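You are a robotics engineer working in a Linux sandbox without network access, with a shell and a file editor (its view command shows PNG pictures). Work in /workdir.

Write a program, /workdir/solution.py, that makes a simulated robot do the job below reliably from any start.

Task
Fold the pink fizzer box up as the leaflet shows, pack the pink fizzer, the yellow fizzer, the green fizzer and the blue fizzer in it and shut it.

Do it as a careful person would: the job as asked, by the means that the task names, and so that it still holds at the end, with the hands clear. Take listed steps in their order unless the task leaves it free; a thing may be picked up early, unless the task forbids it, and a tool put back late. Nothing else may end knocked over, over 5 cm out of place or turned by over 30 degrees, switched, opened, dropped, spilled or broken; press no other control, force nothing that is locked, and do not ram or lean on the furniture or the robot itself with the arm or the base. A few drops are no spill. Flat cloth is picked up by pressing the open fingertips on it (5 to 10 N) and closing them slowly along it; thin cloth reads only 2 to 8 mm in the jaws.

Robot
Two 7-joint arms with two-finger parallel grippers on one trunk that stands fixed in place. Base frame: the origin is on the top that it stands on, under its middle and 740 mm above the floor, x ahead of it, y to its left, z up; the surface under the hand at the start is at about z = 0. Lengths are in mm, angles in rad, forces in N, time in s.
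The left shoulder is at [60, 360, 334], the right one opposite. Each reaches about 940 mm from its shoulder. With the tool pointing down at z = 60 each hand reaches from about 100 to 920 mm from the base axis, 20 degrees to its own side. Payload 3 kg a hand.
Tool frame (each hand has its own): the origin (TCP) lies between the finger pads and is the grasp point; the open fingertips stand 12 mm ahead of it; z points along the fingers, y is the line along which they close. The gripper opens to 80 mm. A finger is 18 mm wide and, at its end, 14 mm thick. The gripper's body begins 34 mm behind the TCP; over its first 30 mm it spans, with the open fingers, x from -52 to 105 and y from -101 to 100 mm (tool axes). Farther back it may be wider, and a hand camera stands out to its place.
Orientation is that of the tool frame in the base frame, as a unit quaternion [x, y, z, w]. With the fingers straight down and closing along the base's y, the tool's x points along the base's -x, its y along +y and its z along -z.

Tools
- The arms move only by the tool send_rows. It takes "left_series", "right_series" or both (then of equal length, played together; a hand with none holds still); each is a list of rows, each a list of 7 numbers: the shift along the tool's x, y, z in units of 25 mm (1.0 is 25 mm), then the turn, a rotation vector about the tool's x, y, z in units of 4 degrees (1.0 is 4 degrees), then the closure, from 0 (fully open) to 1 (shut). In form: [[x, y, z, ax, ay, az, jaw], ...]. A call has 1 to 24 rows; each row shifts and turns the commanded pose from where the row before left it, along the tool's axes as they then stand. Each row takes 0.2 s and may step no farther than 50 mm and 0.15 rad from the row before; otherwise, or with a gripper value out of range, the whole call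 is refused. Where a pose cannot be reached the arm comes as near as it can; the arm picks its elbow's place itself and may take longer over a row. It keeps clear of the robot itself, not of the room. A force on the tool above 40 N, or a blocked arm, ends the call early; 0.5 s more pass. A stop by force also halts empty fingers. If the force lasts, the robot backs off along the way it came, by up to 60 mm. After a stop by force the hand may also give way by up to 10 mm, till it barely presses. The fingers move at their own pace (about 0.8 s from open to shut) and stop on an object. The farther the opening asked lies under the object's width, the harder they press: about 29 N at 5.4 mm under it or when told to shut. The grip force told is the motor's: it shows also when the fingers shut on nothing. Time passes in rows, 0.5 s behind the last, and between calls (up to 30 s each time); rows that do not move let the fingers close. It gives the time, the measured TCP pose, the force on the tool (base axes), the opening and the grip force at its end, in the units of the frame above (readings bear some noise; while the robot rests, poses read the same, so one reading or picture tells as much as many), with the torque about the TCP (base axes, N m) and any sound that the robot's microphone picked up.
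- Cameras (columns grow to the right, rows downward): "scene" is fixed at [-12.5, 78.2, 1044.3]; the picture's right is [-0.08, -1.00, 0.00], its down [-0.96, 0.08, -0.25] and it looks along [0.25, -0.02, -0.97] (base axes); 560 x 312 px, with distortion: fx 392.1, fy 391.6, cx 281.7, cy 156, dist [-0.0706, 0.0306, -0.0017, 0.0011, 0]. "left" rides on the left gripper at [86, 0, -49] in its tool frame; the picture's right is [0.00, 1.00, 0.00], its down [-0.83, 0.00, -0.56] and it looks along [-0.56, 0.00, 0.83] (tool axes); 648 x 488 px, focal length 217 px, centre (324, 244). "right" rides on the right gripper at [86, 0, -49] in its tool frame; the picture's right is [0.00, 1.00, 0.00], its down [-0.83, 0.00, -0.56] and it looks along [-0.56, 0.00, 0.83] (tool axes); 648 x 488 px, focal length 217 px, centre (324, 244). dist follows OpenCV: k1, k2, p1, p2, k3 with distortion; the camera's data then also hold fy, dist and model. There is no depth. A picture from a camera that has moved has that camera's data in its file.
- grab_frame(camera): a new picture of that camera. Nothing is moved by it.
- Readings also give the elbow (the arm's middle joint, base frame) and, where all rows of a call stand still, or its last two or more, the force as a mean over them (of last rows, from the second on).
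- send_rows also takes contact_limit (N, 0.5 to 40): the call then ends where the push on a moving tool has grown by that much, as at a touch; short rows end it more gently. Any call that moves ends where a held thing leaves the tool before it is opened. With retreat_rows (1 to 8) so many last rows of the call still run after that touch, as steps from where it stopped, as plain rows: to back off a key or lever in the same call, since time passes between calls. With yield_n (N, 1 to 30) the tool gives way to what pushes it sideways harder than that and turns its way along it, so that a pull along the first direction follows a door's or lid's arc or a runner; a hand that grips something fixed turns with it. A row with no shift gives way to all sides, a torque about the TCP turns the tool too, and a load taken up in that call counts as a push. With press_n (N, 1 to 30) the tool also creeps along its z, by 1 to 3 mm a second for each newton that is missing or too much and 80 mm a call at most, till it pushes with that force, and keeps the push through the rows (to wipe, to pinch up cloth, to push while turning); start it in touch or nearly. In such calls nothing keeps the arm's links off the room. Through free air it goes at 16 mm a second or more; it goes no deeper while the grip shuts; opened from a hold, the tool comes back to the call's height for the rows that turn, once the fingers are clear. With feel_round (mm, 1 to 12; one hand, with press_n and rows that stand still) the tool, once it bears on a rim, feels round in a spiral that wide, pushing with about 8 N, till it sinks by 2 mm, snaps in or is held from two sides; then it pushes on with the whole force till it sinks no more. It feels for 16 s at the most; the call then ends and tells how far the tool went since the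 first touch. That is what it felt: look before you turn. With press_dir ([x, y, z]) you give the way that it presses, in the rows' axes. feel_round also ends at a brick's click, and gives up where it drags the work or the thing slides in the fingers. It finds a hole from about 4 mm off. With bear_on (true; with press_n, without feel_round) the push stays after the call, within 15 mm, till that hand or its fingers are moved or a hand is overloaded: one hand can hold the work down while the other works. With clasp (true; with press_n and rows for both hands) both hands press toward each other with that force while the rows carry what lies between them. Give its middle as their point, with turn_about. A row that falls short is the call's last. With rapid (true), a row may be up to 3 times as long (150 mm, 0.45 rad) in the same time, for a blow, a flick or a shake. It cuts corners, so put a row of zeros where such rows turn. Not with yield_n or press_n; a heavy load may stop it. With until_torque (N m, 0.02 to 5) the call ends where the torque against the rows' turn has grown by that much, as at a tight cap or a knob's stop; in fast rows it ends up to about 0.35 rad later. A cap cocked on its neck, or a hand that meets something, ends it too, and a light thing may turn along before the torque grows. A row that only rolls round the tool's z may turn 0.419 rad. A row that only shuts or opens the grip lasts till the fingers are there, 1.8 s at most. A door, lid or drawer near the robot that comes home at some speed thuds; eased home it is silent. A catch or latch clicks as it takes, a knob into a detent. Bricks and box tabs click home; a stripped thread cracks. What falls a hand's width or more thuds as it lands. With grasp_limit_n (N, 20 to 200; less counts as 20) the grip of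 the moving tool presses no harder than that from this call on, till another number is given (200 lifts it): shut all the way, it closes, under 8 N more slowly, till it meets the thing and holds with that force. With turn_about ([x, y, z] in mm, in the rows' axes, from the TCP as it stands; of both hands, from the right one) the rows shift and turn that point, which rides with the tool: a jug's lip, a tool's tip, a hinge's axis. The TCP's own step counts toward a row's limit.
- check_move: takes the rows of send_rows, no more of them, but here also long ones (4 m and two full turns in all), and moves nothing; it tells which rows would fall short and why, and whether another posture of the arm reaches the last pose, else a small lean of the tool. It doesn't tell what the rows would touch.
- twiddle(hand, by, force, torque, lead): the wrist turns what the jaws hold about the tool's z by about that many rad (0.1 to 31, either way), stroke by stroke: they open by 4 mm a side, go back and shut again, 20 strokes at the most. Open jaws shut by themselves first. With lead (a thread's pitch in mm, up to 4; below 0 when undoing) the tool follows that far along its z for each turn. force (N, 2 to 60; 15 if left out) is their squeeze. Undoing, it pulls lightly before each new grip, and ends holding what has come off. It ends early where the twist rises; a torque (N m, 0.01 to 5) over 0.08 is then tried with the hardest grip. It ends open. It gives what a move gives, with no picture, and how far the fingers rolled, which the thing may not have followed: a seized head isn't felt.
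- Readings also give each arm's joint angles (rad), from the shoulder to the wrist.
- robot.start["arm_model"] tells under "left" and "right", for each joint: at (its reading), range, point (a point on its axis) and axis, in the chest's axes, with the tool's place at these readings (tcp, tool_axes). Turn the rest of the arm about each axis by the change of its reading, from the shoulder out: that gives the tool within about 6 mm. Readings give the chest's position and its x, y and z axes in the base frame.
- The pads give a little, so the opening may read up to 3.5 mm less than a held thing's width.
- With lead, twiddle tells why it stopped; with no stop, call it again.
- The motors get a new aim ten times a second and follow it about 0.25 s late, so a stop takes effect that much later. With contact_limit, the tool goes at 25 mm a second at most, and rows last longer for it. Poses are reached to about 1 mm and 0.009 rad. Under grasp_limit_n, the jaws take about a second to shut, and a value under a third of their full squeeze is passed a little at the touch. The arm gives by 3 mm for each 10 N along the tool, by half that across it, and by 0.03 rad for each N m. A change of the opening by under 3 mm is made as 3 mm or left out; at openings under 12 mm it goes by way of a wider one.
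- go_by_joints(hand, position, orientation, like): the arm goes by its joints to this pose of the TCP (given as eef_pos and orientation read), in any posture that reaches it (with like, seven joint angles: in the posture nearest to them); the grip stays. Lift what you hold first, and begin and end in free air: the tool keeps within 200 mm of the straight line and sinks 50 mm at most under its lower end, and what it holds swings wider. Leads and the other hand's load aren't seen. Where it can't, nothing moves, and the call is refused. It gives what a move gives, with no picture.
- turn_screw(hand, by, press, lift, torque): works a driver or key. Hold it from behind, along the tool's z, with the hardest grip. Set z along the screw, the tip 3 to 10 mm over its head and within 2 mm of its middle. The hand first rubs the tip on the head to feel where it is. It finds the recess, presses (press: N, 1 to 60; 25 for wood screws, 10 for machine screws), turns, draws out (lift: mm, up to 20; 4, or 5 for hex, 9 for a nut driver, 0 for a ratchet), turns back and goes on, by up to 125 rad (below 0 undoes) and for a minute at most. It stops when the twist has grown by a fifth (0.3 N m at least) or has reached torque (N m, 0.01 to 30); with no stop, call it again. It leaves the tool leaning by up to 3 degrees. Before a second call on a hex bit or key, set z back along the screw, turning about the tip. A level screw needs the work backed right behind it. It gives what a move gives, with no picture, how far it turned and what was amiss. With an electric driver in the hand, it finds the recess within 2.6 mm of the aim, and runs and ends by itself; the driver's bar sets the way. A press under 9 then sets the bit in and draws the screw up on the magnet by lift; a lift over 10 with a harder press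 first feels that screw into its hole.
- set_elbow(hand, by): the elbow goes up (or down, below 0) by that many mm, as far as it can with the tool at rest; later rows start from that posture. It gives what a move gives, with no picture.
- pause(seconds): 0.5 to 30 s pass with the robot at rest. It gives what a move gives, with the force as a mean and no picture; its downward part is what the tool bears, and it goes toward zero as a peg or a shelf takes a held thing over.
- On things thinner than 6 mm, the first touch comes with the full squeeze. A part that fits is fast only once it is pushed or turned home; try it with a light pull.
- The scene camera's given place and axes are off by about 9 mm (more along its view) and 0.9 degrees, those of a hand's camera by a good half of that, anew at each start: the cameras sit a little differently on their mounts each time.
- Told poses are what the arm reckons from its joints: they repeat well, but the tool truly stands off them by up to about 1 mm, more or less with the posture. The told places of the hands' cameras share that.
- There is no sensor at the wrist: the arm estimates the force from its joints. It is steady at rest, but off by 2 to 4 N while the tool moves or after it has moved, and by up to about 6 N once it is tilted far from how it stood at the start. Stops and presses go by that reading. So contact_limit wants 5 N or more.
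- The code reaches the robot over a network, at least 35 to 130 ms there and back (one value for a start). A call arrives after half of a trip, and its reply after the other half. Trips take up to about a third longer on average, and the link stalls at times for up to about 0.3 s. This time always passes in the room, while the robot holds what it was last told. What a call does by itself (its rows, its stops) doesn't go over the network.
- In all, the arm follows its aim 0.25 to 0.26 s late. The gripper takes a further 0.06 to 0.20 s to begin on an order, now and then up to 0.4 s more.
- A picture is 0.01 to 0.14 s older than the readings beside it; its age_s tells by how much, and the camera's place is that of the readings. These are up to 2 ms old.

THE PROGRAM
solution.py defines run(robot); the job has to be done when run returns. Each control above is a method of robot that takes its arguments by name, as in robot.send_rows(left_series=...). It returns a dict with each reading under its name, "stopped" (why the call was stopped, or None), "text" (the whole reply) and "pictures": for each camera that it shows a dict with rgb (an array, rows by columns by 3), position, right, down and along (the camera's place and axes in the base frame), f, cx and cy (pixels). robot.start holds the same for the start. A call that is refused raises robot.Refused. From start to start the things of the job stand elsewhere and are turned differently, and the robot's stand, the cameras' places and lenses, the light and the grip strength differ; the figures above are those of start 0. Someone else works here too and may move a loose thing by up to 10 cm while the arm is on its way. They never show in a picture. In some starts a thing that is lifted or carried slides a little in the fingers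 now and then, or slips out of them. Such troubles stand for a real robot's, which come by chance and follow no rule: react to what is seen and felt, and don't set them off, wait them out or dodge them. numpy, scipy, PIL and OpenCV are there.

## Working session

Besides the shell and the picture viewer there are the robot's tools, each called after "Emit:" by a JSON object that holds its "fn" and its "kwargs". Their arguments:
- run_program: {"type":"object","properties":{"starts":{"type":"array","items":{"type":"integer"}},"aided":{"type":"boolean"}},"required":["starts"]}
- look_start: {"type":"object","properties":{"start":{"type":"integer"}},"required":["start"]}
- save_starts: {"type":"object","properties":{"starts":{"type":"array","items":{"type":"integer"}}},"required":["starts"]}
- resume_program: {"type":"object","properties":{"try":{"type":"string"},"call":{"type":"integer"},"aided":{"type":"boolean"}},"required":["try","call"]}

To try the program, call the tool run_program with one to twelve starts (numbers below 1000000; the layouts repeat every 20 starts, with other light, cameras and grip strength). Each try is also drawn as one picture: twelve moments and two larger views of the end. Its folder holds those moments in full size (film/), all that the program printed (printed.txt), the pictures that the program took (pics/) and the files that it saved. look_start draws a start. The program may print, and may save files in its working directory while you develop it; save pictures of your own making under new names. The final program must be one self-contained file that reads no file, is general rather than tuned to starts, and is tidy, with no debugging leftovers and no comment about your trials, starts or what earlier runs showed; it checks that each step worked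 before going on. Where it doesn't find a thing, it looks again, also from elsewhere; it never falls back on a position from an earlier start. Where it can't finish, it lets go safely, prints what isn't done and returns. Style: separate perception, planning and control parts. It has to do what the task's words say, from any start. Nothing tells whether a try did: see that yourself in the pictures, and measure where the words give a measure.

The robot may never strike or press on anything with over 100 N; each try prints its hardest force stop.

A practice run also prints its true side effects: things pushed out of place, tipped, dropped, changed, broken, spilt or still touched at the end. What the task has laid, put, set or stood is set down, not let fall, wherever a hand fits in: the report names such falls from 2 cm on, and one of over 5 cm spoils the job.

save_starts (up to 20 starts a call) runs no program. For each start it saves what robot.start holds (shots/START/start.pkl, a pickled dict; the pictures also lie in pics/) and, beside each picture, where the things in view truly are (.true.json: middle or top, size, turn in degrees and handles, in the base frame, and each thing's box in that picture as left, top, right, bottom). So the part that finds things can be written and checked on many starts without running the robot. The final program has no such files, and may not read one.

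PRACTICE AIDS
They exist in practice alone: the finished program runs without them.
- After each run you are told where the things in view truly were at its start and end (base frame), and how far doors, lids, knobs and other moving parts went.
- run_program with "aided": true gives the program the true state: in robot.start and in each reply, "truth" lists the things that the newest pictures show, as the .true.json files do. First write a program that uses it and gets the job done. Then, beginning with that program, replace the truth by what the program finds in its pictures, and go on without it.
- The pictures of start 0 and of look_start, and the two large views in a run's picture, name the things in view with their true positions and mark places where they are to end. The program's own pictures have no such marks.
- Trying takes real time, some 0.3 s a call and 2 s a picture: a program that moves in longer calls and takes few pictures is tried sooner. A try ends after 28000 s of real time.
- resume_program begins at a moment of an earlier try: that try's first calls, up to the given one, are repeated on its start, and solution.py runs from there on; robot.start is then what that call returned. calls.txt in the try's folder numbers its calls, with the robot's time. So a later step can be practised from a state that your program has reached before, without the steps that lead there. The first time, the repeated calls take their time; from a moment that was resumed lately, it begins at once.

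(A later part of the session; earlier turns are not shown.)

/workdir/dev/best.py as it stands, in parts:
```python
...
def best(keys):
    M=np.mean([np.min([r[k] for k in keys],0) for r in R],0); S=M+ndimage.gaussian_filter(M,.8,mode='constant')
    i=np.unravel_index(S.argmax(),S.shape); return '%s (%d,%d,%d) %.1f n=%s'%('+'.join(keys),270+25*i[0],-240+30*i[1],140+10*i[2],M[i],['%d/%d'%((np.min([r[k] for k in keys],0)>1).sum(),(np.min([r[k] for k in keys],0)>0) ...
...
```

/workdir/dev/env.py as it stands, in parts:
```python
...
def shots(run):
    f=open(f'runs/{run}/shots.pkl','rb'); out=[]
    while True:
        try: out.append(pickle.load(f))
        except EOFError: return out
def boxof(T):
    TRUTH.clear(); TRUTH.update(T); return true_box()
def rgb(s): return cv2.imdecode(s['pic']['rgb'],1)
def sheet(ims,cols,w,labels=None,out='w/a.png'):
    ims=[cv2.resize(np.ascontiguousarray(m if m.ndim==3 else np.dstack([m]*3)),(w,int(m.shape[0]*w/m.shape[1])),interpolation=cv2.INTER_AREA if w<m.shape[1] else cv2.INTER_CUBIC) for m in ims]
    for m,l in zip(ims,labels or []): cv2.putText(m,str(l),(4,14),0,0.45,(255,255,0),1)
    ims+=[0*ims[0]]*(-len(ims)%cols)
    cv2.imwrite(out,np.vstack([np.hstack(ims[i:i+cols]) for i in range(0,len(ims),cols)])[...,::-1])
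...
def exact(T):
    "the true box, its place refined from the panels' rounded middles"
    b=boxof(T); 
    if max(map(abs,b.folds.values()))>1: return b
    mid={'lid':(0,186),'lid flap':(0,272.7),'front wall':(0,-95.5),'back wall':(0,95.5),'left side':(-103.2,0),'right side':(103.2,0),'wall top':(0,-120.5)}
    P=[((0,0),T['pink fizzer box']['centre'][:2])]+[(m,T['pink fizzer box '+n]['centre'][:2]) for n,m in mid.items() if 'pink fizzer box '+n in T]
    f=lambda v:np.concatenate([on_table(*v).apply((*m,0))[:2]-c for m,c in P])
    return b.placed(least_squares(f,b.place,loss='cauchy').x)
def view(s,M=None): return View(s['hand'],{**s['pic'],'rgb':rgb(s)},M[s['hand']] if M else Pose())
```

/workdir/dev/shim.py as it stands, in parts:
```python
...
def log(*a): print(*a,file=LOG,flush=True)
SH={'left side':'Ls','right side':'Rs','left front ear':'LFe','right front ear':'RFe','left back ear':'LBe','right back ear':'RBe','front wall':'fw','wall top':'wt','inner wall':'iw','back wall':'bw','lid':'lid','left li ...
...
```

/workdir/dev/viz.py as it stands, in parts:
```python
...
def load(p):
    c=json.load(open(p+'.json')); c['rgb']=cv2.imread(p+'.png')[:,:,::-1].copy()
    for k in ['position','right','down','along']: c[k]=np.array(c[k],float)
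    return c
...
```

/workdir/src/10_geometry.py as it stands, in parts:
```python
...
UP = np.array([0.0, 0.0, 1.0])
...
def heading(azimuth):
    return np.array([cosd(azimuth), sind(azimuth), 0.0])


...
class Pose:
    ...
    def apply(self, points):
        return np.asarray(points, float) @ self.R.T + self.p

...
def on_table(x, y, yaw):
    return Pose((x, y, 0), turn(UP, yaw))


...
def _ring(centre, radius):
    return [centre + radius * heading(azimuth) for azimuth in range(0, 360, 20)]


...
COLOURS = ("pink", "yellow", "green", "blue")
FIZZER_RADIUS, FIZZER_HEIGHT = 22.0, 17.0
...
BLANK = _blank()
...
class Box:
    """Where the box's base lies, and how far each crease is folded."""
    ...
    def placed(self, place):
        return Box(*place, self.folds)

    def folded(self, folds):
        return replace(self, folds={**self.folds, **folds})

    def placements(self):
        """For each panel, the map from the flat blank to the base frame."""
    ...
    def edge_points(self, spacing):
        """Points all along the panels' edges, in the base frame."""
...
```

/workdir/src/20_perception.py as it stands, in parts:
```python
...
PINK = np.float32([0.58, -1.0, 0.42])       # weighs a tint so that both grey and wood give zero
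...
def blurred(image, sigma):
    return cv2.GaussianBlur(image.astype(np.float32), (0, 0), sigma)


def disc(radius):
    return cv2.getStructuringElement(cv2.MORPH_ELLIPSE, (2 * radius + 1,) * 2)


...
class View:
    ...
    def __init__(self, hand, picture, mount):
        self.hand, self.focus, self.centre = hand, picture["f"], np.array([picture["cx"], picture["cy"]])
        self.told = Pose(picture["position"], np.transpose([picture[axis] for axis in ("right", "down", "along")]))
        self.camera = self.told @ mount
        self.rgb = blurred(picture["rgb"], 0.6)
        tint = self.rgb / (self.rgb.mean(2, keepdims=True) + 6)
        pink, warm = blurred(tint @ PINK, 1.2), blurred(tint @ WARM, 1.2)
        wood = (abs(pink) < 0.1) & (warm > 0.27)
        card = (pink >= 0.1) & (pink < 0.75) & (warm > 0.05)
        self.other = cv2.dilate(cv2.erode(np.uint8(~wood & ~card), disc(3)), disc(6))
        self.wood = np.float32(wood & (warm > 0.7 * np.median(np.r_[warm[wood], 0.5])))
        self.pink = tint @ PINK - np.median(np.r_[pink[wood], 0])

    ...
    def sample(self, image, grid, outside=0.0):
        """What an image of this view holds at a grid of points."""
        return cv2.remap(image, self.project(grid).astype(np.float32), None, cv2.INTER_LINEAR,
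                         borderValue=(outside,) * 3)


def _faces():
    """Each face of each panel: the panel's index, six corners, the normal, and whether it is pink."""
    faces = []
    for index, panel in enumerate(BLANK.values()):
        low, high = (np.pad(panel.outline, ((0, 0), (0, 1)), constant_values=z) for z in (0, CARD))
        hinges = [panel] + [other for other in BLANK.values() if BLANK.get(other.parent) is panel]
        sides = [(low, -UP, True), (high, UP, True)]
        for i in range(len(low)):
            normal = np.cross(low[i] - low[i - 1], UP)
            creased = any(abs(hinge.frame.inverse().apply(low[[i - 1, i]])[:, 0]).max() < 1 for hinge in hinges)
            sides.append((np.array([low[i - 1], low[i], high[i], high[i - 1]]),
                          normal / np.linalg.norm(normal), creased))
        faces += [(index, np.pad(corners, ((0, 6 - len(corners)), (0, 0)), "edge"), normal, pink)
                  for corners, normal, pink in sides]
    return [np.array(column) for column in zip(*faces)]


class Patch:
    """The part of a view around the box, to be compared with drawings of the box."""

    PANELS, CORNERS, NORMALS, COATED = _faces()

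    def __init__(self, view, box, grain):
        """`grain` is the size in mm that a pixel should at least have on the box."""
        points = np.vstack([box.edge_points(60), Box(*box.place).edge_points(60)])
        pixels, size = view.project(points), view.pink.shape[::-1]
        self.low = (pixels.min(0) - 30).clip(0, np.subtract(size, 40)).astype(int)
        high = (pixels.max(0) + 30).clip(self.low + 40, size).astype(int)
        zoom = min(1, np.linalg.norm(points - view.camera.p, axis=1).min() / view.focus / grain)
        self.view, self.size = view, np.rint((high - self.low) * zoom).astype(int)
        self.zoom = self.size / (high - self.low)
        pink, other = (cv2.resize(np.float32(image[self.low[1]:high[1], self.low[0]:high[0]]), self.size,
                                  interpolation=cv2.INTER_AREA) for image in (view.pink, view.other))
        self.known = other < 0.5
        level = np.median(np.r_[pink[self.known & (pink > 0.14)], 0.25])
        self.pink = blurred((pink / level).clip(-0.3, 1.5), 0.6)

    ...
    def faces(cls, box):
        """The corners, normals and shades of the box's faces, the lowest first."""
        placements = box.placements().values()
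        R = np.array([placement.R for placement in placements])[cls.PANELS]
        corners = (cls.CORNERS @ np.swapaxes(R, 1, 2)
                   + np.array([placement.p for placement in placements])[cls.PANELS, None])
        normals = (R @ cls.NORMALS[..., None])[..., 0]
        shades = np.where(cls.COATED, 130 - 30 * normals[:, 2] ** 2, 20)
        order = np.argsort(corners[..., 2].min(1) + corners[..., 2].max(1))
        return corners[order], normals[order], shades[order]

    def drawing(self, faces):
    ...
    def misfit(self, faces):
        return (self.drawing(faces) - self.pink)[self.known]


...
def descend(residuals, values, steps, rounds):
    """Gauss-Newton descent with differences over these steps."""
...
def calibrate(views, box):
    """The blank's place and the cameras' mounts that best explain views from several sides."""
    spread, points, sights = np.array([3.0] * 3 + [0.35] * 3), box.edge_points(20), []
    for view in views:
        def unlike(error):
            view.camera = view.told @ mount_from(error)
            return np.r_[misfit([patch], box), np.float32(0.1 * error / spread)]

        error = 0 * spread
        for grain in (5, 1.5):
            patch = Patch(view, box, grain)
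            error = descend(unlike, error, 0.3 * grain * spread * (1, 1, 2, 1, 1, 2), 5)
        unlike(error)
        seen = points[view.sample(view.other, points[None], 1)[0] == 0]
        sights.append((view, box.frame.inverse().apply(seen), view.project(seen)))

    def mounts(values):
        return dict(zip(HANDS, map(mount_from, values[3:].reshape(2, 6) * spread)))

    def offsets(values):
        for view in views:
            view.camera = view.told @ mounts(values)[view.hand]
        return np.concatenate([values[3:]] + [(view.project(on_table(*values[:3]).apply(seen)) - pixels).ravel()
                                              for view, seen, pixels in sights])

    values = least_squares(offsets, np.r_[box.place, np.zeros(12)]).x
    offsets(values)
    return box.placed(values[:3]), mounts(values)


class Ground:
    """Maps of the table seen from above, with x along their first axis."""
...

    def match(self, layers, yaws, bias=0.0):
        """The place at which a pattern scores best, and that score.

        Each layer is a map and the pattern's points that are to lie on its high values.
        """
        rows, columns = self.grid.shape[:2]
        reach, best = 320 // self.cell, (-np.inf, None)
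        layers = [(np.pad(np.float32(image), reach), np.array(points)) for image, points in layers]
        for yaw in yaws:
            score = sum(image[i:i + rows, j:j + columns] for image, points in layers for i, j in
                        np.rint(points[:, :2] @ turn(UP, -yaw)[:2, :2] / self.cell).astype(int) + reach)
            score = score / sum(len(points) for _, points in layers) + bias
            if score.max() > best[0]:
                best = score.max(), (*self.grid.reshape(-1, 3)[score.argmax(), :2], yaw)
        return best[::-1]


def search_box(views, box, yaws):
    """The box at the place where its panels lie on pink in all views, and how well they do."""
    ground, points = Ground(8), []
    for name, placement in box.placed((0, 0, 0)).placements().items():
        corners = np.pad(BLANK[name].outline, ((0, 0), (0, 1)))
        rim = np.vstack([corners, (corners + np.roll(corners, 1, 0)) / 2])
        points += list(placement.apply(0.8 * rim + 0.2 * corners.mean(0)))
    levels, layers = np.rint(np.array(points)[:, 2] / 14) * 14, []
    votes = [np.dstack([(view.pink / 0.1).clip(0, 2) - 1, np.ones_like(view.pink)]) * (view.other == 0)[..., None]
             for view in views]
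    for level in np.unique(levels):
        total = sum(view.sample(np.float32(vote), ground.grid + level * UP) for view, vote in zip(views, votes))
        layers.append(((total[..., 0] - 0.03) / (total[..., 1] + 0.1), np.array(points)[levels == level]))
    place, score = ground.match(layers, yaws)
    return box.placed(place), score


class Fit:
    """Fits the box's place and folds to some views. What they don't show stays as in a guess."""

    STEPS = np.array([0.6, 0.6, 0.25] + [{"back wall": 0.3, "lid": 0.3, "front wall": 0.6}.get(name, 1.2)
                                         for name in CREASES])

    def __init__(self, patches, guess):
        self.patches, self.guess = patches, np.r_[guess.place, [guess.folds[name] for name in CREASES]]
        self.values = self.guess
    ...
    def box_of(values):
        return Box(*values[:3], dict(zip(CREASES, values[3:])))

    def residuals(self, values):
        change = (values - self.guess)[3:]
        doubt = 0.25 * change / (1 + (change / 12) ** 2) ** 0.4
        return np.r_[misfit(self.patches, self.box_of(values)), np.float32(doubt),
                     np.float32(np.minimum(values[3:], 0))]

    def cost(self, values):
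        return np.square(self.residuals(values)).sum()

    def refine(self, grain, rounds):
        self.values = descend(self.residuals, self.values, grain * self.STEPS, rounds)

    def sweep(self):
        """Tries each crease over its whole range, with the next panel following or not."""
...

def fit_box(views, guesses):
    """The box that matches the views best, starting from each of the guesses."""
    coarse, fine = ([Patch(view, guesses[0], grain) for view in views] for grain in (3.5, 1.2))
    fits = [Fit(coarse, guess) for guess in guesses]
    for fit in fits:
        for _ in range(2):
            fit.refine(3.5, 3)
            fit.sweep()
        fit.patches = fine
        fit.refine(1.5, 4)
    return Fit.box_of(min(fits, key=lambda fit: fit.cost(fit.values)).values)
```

View /workdir/w/a.png

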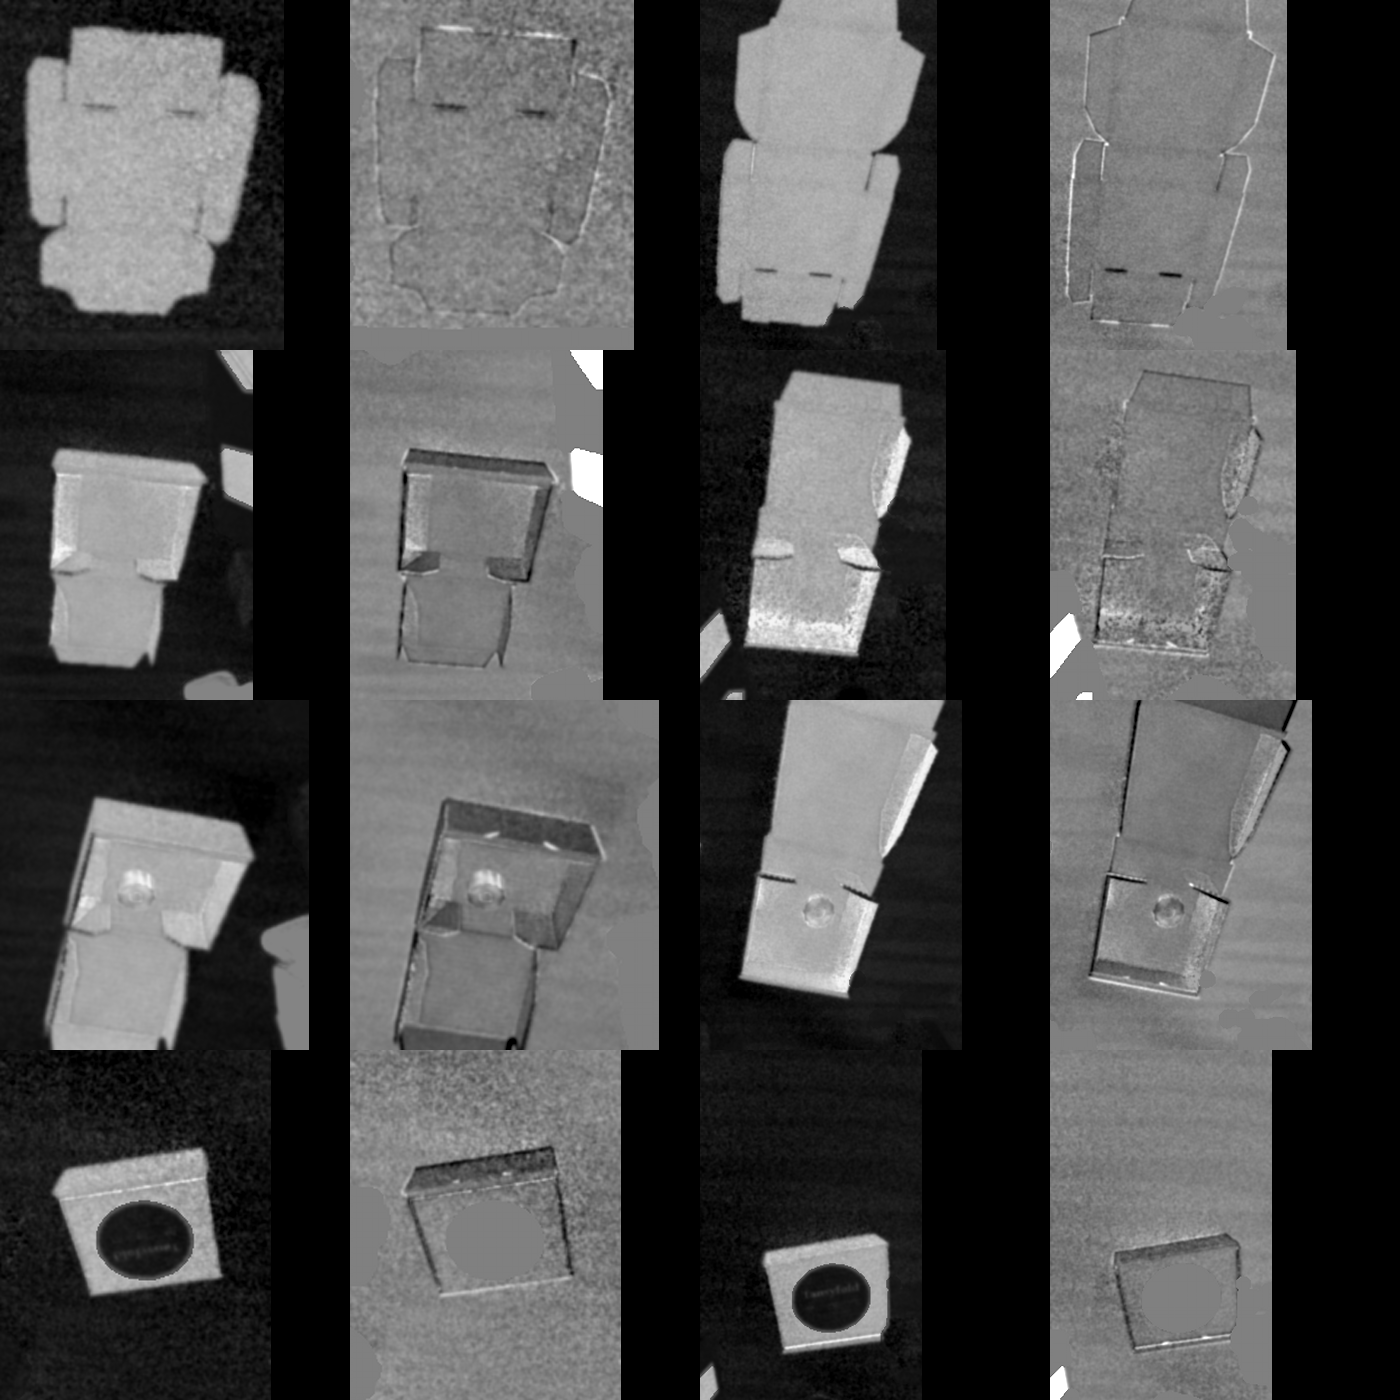

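```bash
cd /workdir && python3 - <<'E'
p='src/20_perception.py'; s=open(p).read()
s=s.replace("(view.pink / 0.1).clip","(view.pink / 0.08).clip")
s=s.replace('''        return (self.drawing(faces) - self.pink)[self.known]
''','''        """Edges count in full, whole areas less: their shade depends on the light."""
        difference = (self.drawing(faces) - self.pink) * self.known
        return (difference - 0.65 * cv2.blur(difference, (11, 11)))[self.known]
''')
s=s.replace("the normal, and whether it is pink","the normal, and its shade when upright")
s=s.replace("[(low, -UP, True), (high, UP, True)]","[(low, -UP, 105), (high, UP, 125)]").replace("normal / np.linalg.norm(normal), creased))","normal / np.linalg.norm(normal), 100 if creased else 25))")
s=s.replace("NORMALS, COATED","NORMALS, SHADES").replace("np.where(cls.COATED, 130 - 30 * normals[:, 2] ** 2, 20)","cls.SHADES - (cls.SHADES - 100).clip(0) * normals[:, 2] ** 2")
s=s.replace("order = np.argsort(corners[..., 2].min(1) + corners[..., 2].max(1))","order = np.argsort(corners[..., 2].max(1))")
s=s.replace('''    return Fit.box_of(min(fits, key=lambda fit: fit.cost(fit.values)).values)''','''    best = min(fits, key=lambda fit: fit.cost(fit.values))
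    changed = abs(best.values - best.guess) > np.r_[0, 0, 0, 2 * Fit.STEPS[3:]]
    return Fit.box_of(np.where(changed, best.values, best.guess))''')
open(p,'w').write(s)
E
cd dev; sed -i 's/>3.5/>5/g' pt.py;  time python3 pt.py 103_start3 103_start4 103_start6
```

```text
['fw', 'wt', 'iw', 'bw', 'lid', 'fl', 'Rs', 'RFe', 'RBe', 'Rw', 'Ls', 'LFe', 'LBe', 'Lw']
103_start3 search [-6.8 -3.6 -0.2] 0.85 0.3s
 64 0.1/1.8s 0.71 [-0.8 -0.4  0.1] wt=85+7
 68 0.2/1.8s 0.69 [ 0.3 -0.9  0.5] wt=85+7
 71 0.1/0.9s 0.72 [ 0.6 -0.3  0. ] wt=85+7
 75 0.1/2.4s 0.73 [ 0.6  0.1 -0.1] wt=85+7
 78 0.1/0.9s 0.74 [ 0.1 -1.3  0.3] wt=85+7
 82 0.2/1.7s 0.65 [ 0.2 -1.6  0.2] wt=85+7 bw=42+5 lid=6-6
 84 0.1/0.9s 0.73 [ 0.  -1.6  0.1] wt=85+7 lid=6-6
 87 0.1/0.9s 0.72 [ 0.2 -1.4  0. ] wt=85+7
  mean [ 0.1 -1.   0.1 -0.3  4.  -1.9  1.1 -1.1 -0.1  1.1 -1.1  1.3  1.2  0.9 -1.2  1.3 -0.8]
  std  [0.3 0.6 0.2 0.6 3.5 1.6 1.9 2.1 0.1 0.6 1.8 0.9 1.5 2.  1.7 1.2 1.1]
103_start4 search [0.1 1.7 2.2] 0.85 0.2s
 55 0.1/1.0s 0.85 [-0.1 -0.7 -0. ] wt=83+11
 59 0.1/1.9s 0.82 [-0.2 -0.1  0.2] wt=83+11
 63 0.1/1.0s 0.85 [-0.2 -0.6  0.5] wt=83+11
 66 0.1/0.9s 0.80 [-0.4  0.2  0. ] wt=83+11
 70 0.1/1.8s 0.79 [-1.2 -0.8  0.5] wt=83+11
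 74 0.1/1.9s 0.76 [-0.4  0.1  0. ] wt=83+11
 78 0.2/2.5s 0.73 [-0.7  0.1 -0.2] wt=83+11
 81 0.1/1.0s 0.78 [ 0.4 -0.2  0.4] wt=83+11
  mean [ -2.4 -11.    0.  -12.   -7.8 -12.1   3.4  -1.7   0.1   1.3  -9.9  -1.7   1.7   0.7 -10.5   0.6  -0.5]
  std  [ 6.3 26.7  0.3 28.6 31.5 29.2  8.9  3.6  0.4  0.6 27.6 15.5  6.9  0.8 27.8  3.6  1. ]
103_start6 search [-5.8 -3.8 -1.3] 0.83 0.2s
 55 0.1/0.9s 0.82 [-1.8  1.2 -0.1] wt=84+7
 59 0.1/2.0s 0.84 [-1.5  0.7 -0.3] wt=84+7
 63 0.1/1.8s 0.75 [-1.5  0.4  0.1] wt=84+7
 67 0.1/1.7s 0.73 [-1.7  1.3  0.2] wt=84+7
 70 0.1/0.9s 0.76 [-1.3  0.5 -0.1] wt=84+7
 74 0.1/1.8s 0.75 [-1.8  0.5 -0.1] wt=84+7
 77 0.1/0.9s 0.72 [-1.3 -0.3  0.1] wt=84+7
 81 0.1/1.6s 0.73 [-2.  -0.8  0.1] wt=84+7
  mean [-1.6  0.2  0.  -0.4  3.5 -0.5  0.5 -0.5 -0.1  0.7 -0.5  1.4  0.6  0.4 -0.7  1.6 -0.2]
  std  [0.4 0.6 0.2 0.8 3.8 0.9 1.  1.  0.1 1.1 2.3 1.3 1.3 0.5 1.9 0.6 1.4]
real	1m26.346s
user	2m13.968s
sys	0m1.348s
```

```bash
cd /workdir && cat > dev/t.py <<'E'
from env import *
S=shots('103_start4'); M,res=pickle.load(open('w/fit_103_start4.pkl','rb')); j=95; T=boxof(S[j]['truth']); V=[view(S[k],M) for k in(j-1,j)]
b=res[92]; print(T.place,res[j].place,{SH[k]:round(v) for k,v in res[j].folds.items()})
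G=[search_box(V,g,b.yaw+np.arange(-60,61,4)) for g in (b.folded({'back wall':0}),b)]
for g,sc in G:
    f=Fit([Patch(v,G[0][0],3.5) for v in V],g); print(g.place,sc,f.cost(f.values),f.cost(Fit(0,T).values))
    for _ in range(2): f.refine(3.5,3); print(' r',f.values.round(),f.cost(f.values)); f.sweep(); print(' s',f.values.round(),f.cost(f.values))
E
python3 dev/t.py
```

```text
[ 383. -184.  167.] [ 375.3 -217.1  168.2] {'fw': 20, 'wt': 2, 'iw': 92, 'bw': 11, 'lid': -2, 'fl': 66, 'Rs': 93, 'RFe': 91, 'RBe': 87, 'Rw': 82, 'Ls': 90, 'LFe': 91, 'LBe': 88, 'Lw': 93}
[ 372. -230.  173.] 0.75097924 822.37415 94.41637
 r [ 375. -225.  170.   87.   82.   80.    4.   -0.   61.   94.   87.   90.  110.   93.   87.   90.   94.] 660.7911
 s [ 375. -225.  170.    8.   16.   80.    8.   -0.   64.   94.   87.    0.   72.   93.   87.   90.   96.] 370.46783
 r [ 376. -221.  169.   15.    3.   91.    8.   -0.   65.   93.   88.   -0.   80.   92.   88.   91.   95.] 314.03815
 s [ 376. -221.  169.   16.    3.   91.    8.    0.   65.   93.   88.   96.   80.   92.   88.   91.   96.] 307.012
[ 388. -198.  177.] 0.5465008 942.3126 105.26061
 r [ 388. -193.  176.   81.   90.   90.   48.   -1.   55.   85.   88.   92.   96.   96.   86.   89.   97.] 726.8258
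 s [ 388. -193.  176.   80.  104.   90.   48.   -1.   55.   85.   88.   96.   96.   96.   88.   89.  112.] 679.94165
 r [ 390. -188.  174.   88.   96.   94.   43.   -1.   59.   81.   87.   91.   94.   99.   87.   87.  111.] 587.5368
 s [ 390. -188.  174.   88.   96.   96.   40.    0.   61.   81.   80.    0.   94.   99.   88.   88.  111.] 578.3766
```

```bash
cd /workdir && cat > dev/t.py <<'E'
from env import *
np.set_printoptions(precision=2)
T={c:[] for c in COLOURS}
for r in sorted(glob.glob('runs/10[23]*')):
    S=shots(r[5:]); 
    for s in S[:8:2]+[s for s in S if s['tag']=='look'][-4:]:
        v=view(s)
        for c in COLOURS:
            if c+' fizzer' not in s['seen']: continue
            g=np.array(_ring(np.add(s['truth'][c+' fizzer']['centre'],(0,0,8)),11))[None]; m=np.median(v.sample(v.rgb,g)[0],0)
            if m.min()>0: T[c].append(m/m.mean())
for c in COLOURS: print(c,len(T[c]),*np.percentile(T[c],[5,50,95],axis=0))
E
python3 dev/t.py; cat dev/lay.py | head -30
```

```text
import json,glob,numpy as np
def layout(s):
    T={}
    for f in glob.glob('shots/%d/pics/*.true.json'%s):
        for t in json.load(open(f))['things']: T[t['name']]=t
    T.setdefault('fizzer tray',dict(name='fizzer tray',centre=np.mean([T[c+' fizzer']['centre'] for c in('pink','yellow','green','blue')],0),size=[160,160,11],yaw=T['pink fizzer']['yaw'],foot_top_z=[0,11]))
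    T.setdefault('fizzer box leaflet',dict(name='fizzer box leaflet',centre=[580,480,133],size=[420,193,265],yaw=-90,foot_top_z=[0,265]))
    return T
if __name__=='__main__':
    import cv2
    half=[(0,-167),(78,-167),(78,-128),(114,-128),(123,-109),(125,-71),(125,71),(123,102),(114,121),(80,122),(112,162),(112,235),(100,249),(77,255),(71,255),(60,290),(0,290)]
    OUT=np.array(half+[(-x,y) for x,y in half[::-1]],float)
    ims=[]
    for s in range(20):
        T=layout(s); m=np.full((230,330,3),255,np.uint8)
        px=lambda P:np.int32(np.c_[175-P[:,1]*.28,205-P[:,0]*.28])
        def rot(a): a=np.radians(a); return np.array([[np.cos(a),-np.sin(a)],[np.sin(a),np.cos(a)]])
        o=[]
        for n,t in T.items():
            if 'size' in t and 'centre' in t:
                P=np.array([[1,1],[1,-1],[-1,-1],[-1,1]])*np.array(t['size'][:2])/2
                if n=='pink fizzer box': cv2.fillPoly(m,[px(OUT@rot(t['yaw']).T+t['centre'][:2])],(200,170,255))
                cv2.polylines(m,[px(P@rot(t['yaw']).T+t['centre'][:2])],True,(0,0,0))
                if not n.endswith('fizzer'): o.append('%s %s %d'%(n[-7:],[int(x) for x in t['centre'][:2]],t['yaw']))
        for c,r in [((45,360),100),((45,-360),100),((0,0),48)]: cv2.circle(m,tuple(int(v) for v in px(np.array([c],float))[0]),int(r*.28),(255,0,0))
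        cv2.putText(m,str(s),(4,16),0,.5,(0,0,255)); m[0]=m[:,0]=128; ims.append(m); print(s,*sorted(o),sep=' | ')
    cv2.imwrite('w/a.png',np.vstack([np.hstack(ims[i:i+4]) for i in range(0,20,4)]))Traceback (most recent call last):
  File "/workdir/dev/t.py", line 10, in <module>
    g=np.array(_ring(np.add(s['truth'][c+' fizzer']['centre'],(0,0,8)),11))[None]; m=np.median(v.sample(v.rgb,g)[0],0)
               ^^^^^
NameError: name '_ring' is not defined. Did you mean: 'print'?
```

```bash
cd /workdir && sed -i 's/\b_ring(/ring(/g' src/*.py dev/shim.py dev/t.py && python3 dev/t.py
```

```text
pink 64 [1.08 0.84 0.88] [1.21 0.86 0.93] [1.27 0.98 0.96]
yellow 64 [1.15 1.01 0.66] [1.18 1.1  0.72] [1.24 1.12 0.89]
green 64 [0.85 1.   0.91] [0.89 1.15 0.97] [1.09 1.18 1.  ]
blue 64 [0.75 0.98 0.96] [0.8  1.   1.21] [1.08 1.02 1.25]
```

```bash
cd /workdir && python3 - <<'E'
p='src/20_perception.py'; s=open(p).read()
a=s.index("def search_box"); b=s.index("class Fit:")
s=s[:a]+'''def search_box(views, box, yaws):
    """The box at the place where its panels lie on pink, with wood all around."""
    ground, points = Ground(8), []
    for name, placement in box.placed((0, 0, 0)).placements().items():
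        corners = np.pad(BLANK[name].outline, ((0, 0), (0, 1)))
        rim = np.vstack([corners, (corners + np.roll(corners, 1, 0)) / 2])
        points.append(placement.apply(0.8 * rim + 0.2 * corners.mean(0)))
    points, edges = np.vstack(points), box.placed((0, 0, 0)).edge_points(10)
    around = ring(points.mean(0), 300, 8)
    nearest = edges[cKDTree(edges[:, :2]).query(around[:, :2])[1]]
    around = nearest + 20 * (around - nearest) / np.linalg.norm((around - nearest)[:, :2], axis=1)[:, None]
    levels, layers = np.rint(points[:, 2] / 14) * 14, [(2 * ground.wood(views) - 1, around)]
    votes = [np.dstack([(view.pink / 0.08).clip(0, 2) - 1, np.ones_like(view.pink)]) * (view.other == 0)[..., None]
             for view in views]
    for level in np.unique(levels):
        total = sum(view.sample(np.float32(vote), ground.grid + level * UP) for view, vote in zip(views, votes))
        layers.append(((total[..., 0] + 0.02) / (total[..., 1] + 0.1), points[levels == level]))
    return box.placed(ground.match(layers, yaws)[0])


'''+s[b:]
s=s.replace('''    def match(self, layers''','''    def wood(self, views, height=0.0):
        """Where some view sees the bare table through a cell at this height."""
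        return np.max([view.sample(view.wood, self.grid + height * UP) for view in views], 0)

    def match(self, layers''')
s=s[:s.index("def fit_box")]+'''def fit_box(views, guesses):
    """The box that matches the views best, starting from the most promising guesses."""
    coarse, fine = ([Patch(view, guesses, grain) for view in views] for grain in (3.5, 1.2))
    fits = [Fit(coarse, guess) for guess in guesses]
    for fit in fits:
        fit.settle(6)
    fits.sort(key=lambda fit: fit.cost(fit.values))
    rivals = [fit for fit in fits if abs(fit.values - fits[0].values).max() > 10
              and fit.cost(fit.values) < 2 * fits[0].cost(fits[0].values)]
    fits = fits[:1] + rivals[:2]
    for fit in fits:
        for _ in range(2):
            fit.refine(3.5, 3)
            fit.sweep()
        fit.patches = fine
        fit.refine(1.5, 4)
    best = min(fits, key=lambda fit: fit.cost(fit.values))
    changed = abs(best.values - best.guess) > np.r_[0, 0, 0, 2 * Fit.STEPS[3:]]
    return Fit.box_of(np.where(changed, best.values, best.guess))


def agreement(views, box):
    """The share of the box's outline along which the views show pink inside and none outside."""
    confirmed = []
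    for view in views:
        patch = Patch(view, [box], 2.0)
        inside = np.uint8(patch.drawing(Patch.faces(box)) > 0.5)
        outline = cv2.morphologyEx(cv2.morphologyEx(inside, cv2.MORPH_CLOSE, disc(3)), cv2.MORPH_GRADIENT, disc(1))
        edge = (cv2.dilate(patch.pink, disc(3)) > 0.55) & (cv2.erode(patch.pink, disc(3)) < 0.45)
        confirmed += list(edge[(outline > 0) & patch.known])
    return sum(confirmed) / (len(confirmed) + 20)


TINTS = {"pink": (0.24, 0.28), "yellow": (-0.14, 0.48), "green": (-0.22, -0.05), "blue": (-0.03, -0.4)}


def find_fizzer(views, colour, grid):
    """The point of a grid where a round top of this colour stands out most, and by how much."""
    scores = []
    for view in views:
        unlike = ((view.pink - TINTS[colour][0]) / 0.11) ** 2 + ((view.warm - TINTS[colour][1]) / 0.27) ** 2
        likeness, light = (view.sample(np.float32(image), grid, np.nan)
                           for image in (1 / (1 + unlike**2), view.rgb.mean(2) + 6))
        top, cell = np.log(light * (0.2 + likeness)), grid[1, 0, 0] - grid[0, 0, 0]

        def around(image, radius):
            return np.array([np.roll(image, shift, (0, 1))
                             for shift in np.rint(ring(0, radius / cell)[:, :2]).astype(int)])

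        rim = np.nan_to_num(around(top, FIZZER_RADIUS - 3) - around(top, FIZZER_RADIUS + 2))
        filled = np.nan_to_num(around(likeness, 13)).mean(0)
        scores.append(np.tanh(rim / 0.15).mean(0) * (filled / 0.7).clip(0, 1) + 0.1 * rim.clip(-1, 1).mean(0))
    score = blurred(np.max(scores, 0), 0.7)
    return grid.reshape(-1, 3)[score.argmax()], score.max()


def find_tray(views, near):
    """Points of the tray's rim, or none."""
    ground = Ground(4)
    edge = np.array([point for a in np.linspace(-0.8, 0.8, 23) for b in (-1, 1) for point in ((a, b, 0), (b, a, 0))])
    wood = ground.wood(views, 9)
    place, score = ground.match([(1 - wood, 76 * edge[::3]), (wood, 85 * edge[::3])], range(0, 90, 3),
                                -1.0 * (np.linalg.norm(ground.grid - near, axis=2) > 160))
    return on_table(*place).apply(78 * edge + 11 * UP) if score > 0.8 else None


def find_leaflet(views):
    """The frame of the leaflet, which stands like a tent: its origin is the middle of the front foot."""
    ground = Ground(6)
    wood = ground.wood(views)
    paper = np.median([view.sample(view.rgb.mean(2) / view.rgb.mean() * view.other, ground.grid + 30 * UP, 0.5)
                       for view in views], 0).clip(0, 1.2)
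    along, ends = np.linspace(-200, 200, 15), [(x, side) for x in (15, 45, 75, 105) for side in (1, -1)]
    place, score = ground.match([(wood, [(-7, y) for y in along] + [(x, 220 * side) for x, side in ends]),
                                 (1 - wood, [(6, y) for y in along] + [(12, 203 * side) for _, side in ends]),
                                 (paper, [(11, y) for y in along])], range(-50, 51, 2))
    return on_table(*place), score


'''
s=s.replace("def __init__(self, view, box, grain):","def __init__(self, view, boxes, grain):").replace("np.vstack([box.edge_points(60), Box(*box.place).edge_points(60)])","np.vstack([shape.edge_points(60) for box in boxes for shape in (box, Box(*box.place))])")
s=s.replace("Patch(view, box, grain)","Patch(view, [box], grain)")
s=s.replace('''    def refine(self''','''    def settle(self, grain):
        folds = self.values[3:]
        self.values = np.r_[descend(lambda place: self.residuals(np.r_[place, folds]), self.values[:3],
                                    grain * self.STEPS[:3], 4), folds]

    def refine(self''')
s=s.replace("self.pink = tint @ PINK - np.median(np.r_[pink[wood], 0])","self.pink, self.warm = tint @ PINK - np.median(np.r_[pink[wood], 0]), warm")
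open(p,'w').write(s)
p='src/10_geometry.py'; s=open(p).read()
s=s.replace('''def ring(centre, radius):
    return [centre + radius * heading(azimuth) for azimuth in range(0, 360, 20)]''','''def ring(centre, radius, step=20):
    return np.array([centre + radius * heading(azimuth) for azimuth in range(0, 360, step)])''')
open(p,'w').write(s)
E
cat > dev/t.py <<'E'
from env import *
from multiprocessing import Pool
cv2.setNumThreads(1)
def one(r):
    S=shots(r[5:]); T=S[7]['truth']; b0=exact(T); V=[view(s) for s in S[:8]]; t=time.time()
    G=[search_box(V,Box(0,0,0),range(a,a+180,4)) for a in(90,270)]; P=[Patch(v,G,5) for v in V]; F=[Fit(P,g) for g in G]; [f.settle(6) for f in F]
    b,M=calibrate(V,G[0]); o=['%s flip %s agr %.2f'%(r[9:],[int(f.cost(f.values)) for f in F],agreement(V,b))]
    g=Ground(2).grid[100:340,200:750]+20.5*UP
    for c in COLOURS:
        p,sc=find_fizzer(V,c,g); o.append('%s%s%.2f'%(c[0],(p-T[c+' fizzer']['centre'])[:2].astype(int),sc))
    rim=find_tray(V,p); o.append('tray %s'%(rim if rim is None else (rim.mean(0)-T['fizzer tray']['centre'])[:2]))
    L,sc=find_leaflet(V); l=T['fizzer box leaflet']; o.append('leaf %s %.0f %.2f %.0fs'%((L.apply((96,0,0))-l['centre'])[:2].astype(int),np.degrees(np.arctan2(L.R[1,0],L.R[0,0]))-90-l['yaw'],sc,time.time()-t))
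    I=[i for i,s in enumerate(S) if s['tag']=='look']
    if len(S)>90:
      for idx in list(zip(I[::2],I[1::2]))[-6:]+[(i,) for i,s in enumerate(S) if s['tag'].startswith('spot')][:2]:
        V=[view(S[k],M) for k in idx]; T=S[idx[-1]]['truth']; o.append('\n    %s'%(idx,))
        for c in COLOURS:
            p,sc=find_fizzer(V,c,g); o.append('%s%s%.2f'%(c[0],(p-T[c+' fizzer']['centre'])[:2].astype(int),sc))
    return ' '.join(o)
with Pool(2) as p:
    for o in p.imap(one,sorted(glob.glob('runs/10[23]*'))): print(o)
E
time python3 dev/t.py
```

```text
start20 flip [1329, 761] agr 0.45 p[1 0]1.09 y[0 0]1.08 g[-12  -6]1.06 b[-1 -1]1.05 tray None leaf [2 3] 0 0.91 4s
start21 flip [1652, 859] agr 0.40 p[-4  2]1.07 y[-4  1]1.08 g[-3  3]1.08 b[-2  1]1.08 tray [-4. -5.] leaf [5 6] -1 0.91 4s
start25 flip [645, 1599] agr 1.00 p[2 1]1.08 y[1 1]1.08 g[1 2]1.08 b[1 1]1.08 tray [2. 0.] leaf [1 3] 0 0.93 4s
start29 flip [404, 1214] agr 1.00 p[ 0 -1]1.09 y[0 0]1.10 g[-1 -1]1.09 b[-1  0]1.07 tray [0. 0.] leaf [1 0] 0 0.92 4s
start34 flip [352, 1305] agr 1.00 p[ 0 -1]1.09 y[-1  0]1.09 g[-1  0]1.08 b[-2  1]1.08 tray [ 0. -0.] leaf [-1  6] -1 0.93 4s
start35 flip [716, 1688] agr 0.99 p[ 2 -2]1.09 y[2 0]1.08 g[0 2]1.08 b[2 0]1.09 tray [ 1. -3.] leaf [ 246 -529] -5 0.87 5s
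start3 flip [635, 1467] agr 1.00 p[ 0 -2]1.09 y[ 0 -1]1.10 g[0 0]1.07 b[-1  0]1.05 tray [ 1. -1.] leaf [-1 -2] 0 0.94 4s 
    (86, 87) p[0 0]0.95 y[ 0 -1]1.09 g[0 0]1.04 b[-1  0]1.05 
    (89, 90) p[0 0]0.96 y[ 1 -2]1.09 g[0 0]1.04 b[-1  0]1.05 
    (92, 93) p[0 0]0.95 y[ 1 -2]1.09 g[0 0]1.07 b[-1 -2]1.04 
    (95, 96) p[0 0]1.02 y[1 0]1.09 g[1 0]1.09 b[-1  0]1.04 
    (98, 99) p[0 0]1.03 y[1 0]1.09 g[1 0]1.09 b[ 0 -1]1.10 
    (103, 104) p[231 421]0.80 y[-117  244]0.31 g[-12 355]0.08 b[-27 220]0.44 
    (85,) p[-2 -2]1.06 y[ 0 -1]1.08 g[-2  0]0.95 b[-3  0]1.06 
    (88,) p[262 508]0.54 y[2 1]1.05 g[0 0]0.70 b[1 2]1.04
start4 flip [313, 1338] agr 1.00 p[ 0 -1]1.09 y[ 0 -1]1.09 g[0 1]1.09 b[0 1]1.06 tray [1. 0.] leaf [0 5] 0 0.94 4s 
    (87, 88) p[ 0 -1]1.08 y[ 2 -1]1.08 g[0 1]1.08 b[2 1]1.05 
    (91, 92) p[ 0 -1]1.08 y[ 0 -1]1.08 g[0 1]1.08 b[2 1]1.05 
    (94, 95) p[-1 -1]0.98 y[ 2 -1]1.08 g[0 0]1.08 b[2 1]1.05 
    (97, 98) p[ 1 -1]0.99 y[ 0 -1]1.09 g[0 2]1.08 b[0 1]1.06 
    (100, 101) p[-1 -1]1.00 y[ 0 -1]1.09 g[ 1 -1]1.08 b[2 2]1.04 
    (103, 104) p[0 0]1.02 y[ 0 -2]1.08 g[-1 -1]1.08 b[2 1]1.07 
    (93,) p[-2 -1]1.06 y[-2 -1]1.04 g[2 1]0.86 b[ 0 -3]1.02 
    (96,) p[-123  471]0.07 y[ 0 -1]1.04 g[0 0]0.66 b[ 2 -1]0.97
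start5 flip [763, 1729] agr 1.00 p[ 2 -1]1.09 y[ 1 -1]1.10 g[ 1 -2]1.09 b[ 1 -1]1.07 tray [2. 0.] leaf [ 1 -2] 0 0.94 4s
start6 flip [123, 887] agr 1.00 p[-3 -2]1.09 y[-2 -2]1.09 g[-1 -1]1.06 b[-2  0]1.05 tray [-1.  2.] leaf [0 2] 1 0.93 4s 
    (76, 77) p[-3  0]1.08 y[-2  0]1.08 g[-3  1]1.06 b[-2  0]1.03 
    (80, 81) p[-3  2]1.08 y[-2  0]1.08 g[-3  1]1.05 b[-2  0]1.05 
    (83, 84) p[-3  0]1.02 y[-2  0]1.08 g[-1  1]1.05 b[-2 -1]1.04 
    (86, 87) p[-3  0]1.01 y[-1  0]1.09 g[-3  3]1.04 b[-2 -1]1.04 
    (89, 90) p[-3  0]1.04 y[-1  0]1.09 g[-1  1]1.09 b[-3  1]1.02 
    (92, 93) p[-3  0]1.05 y[-1  0]1.09 g[-1  1]1.09 b[-2  2]1.09 
    (82,) p[-3  0]1.08 y[-4  0]1.07 g[-3 -1]1.03 b[-4  0]1.04 
    (85,) p[163 614]0.55 y[-2  2]1.06 g[-1  1]0.65 b[-2  1]1.03
real	0m31.944s
user	0m55.547s
sys	0m3.384s
```

```bash
cd /workdir && cat > dev/t2.py <<'E'
from env import *
S=shots('102_start35'); T=S[7]['truth']; print({k:(v.get('centre'),v.get('yaw')) for k,v in T.items() if not k.startswith('pink fizzer box ')})
V=[view(s) for s in S[:8]]; ims=[rgb(S[i]) for i in (0,2,4)]
for r in ('102_start35','102_start20','103_start3'):
    V=[view(s) for s in shots(r)[:8]]; m=(Ground(4).wood(V)[::-1,::-1]*255).astype(np.uint8); ims.append(np.pad(m,((0,51),(0,0))))
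sheet(ims,3,480)
E
python3 dev/t2.py
```

```text
{'pink fizzer box': ([282.0, 145.0, 2.0], -114.0), 'pink fizzer': ([206.0, 662.0, 13.0], -125.0), 'yellow fizzer': ([162.0, 600.0, 13.0], -125.0), 'green fizzer': ([268.0, 618.0, 13.0], -125.0), 'blue fizzer': ([224.0, 556.0, 13.0], -125.0), 'purple t-shirt': ([576.0, -122.0, 31.0], None), 'fizzer tray': ([215.0, 609.0, 6.0], -125.0), 'fizzer box leaflet': ([548.0, 463.0, 133.0], -85.0)}
```

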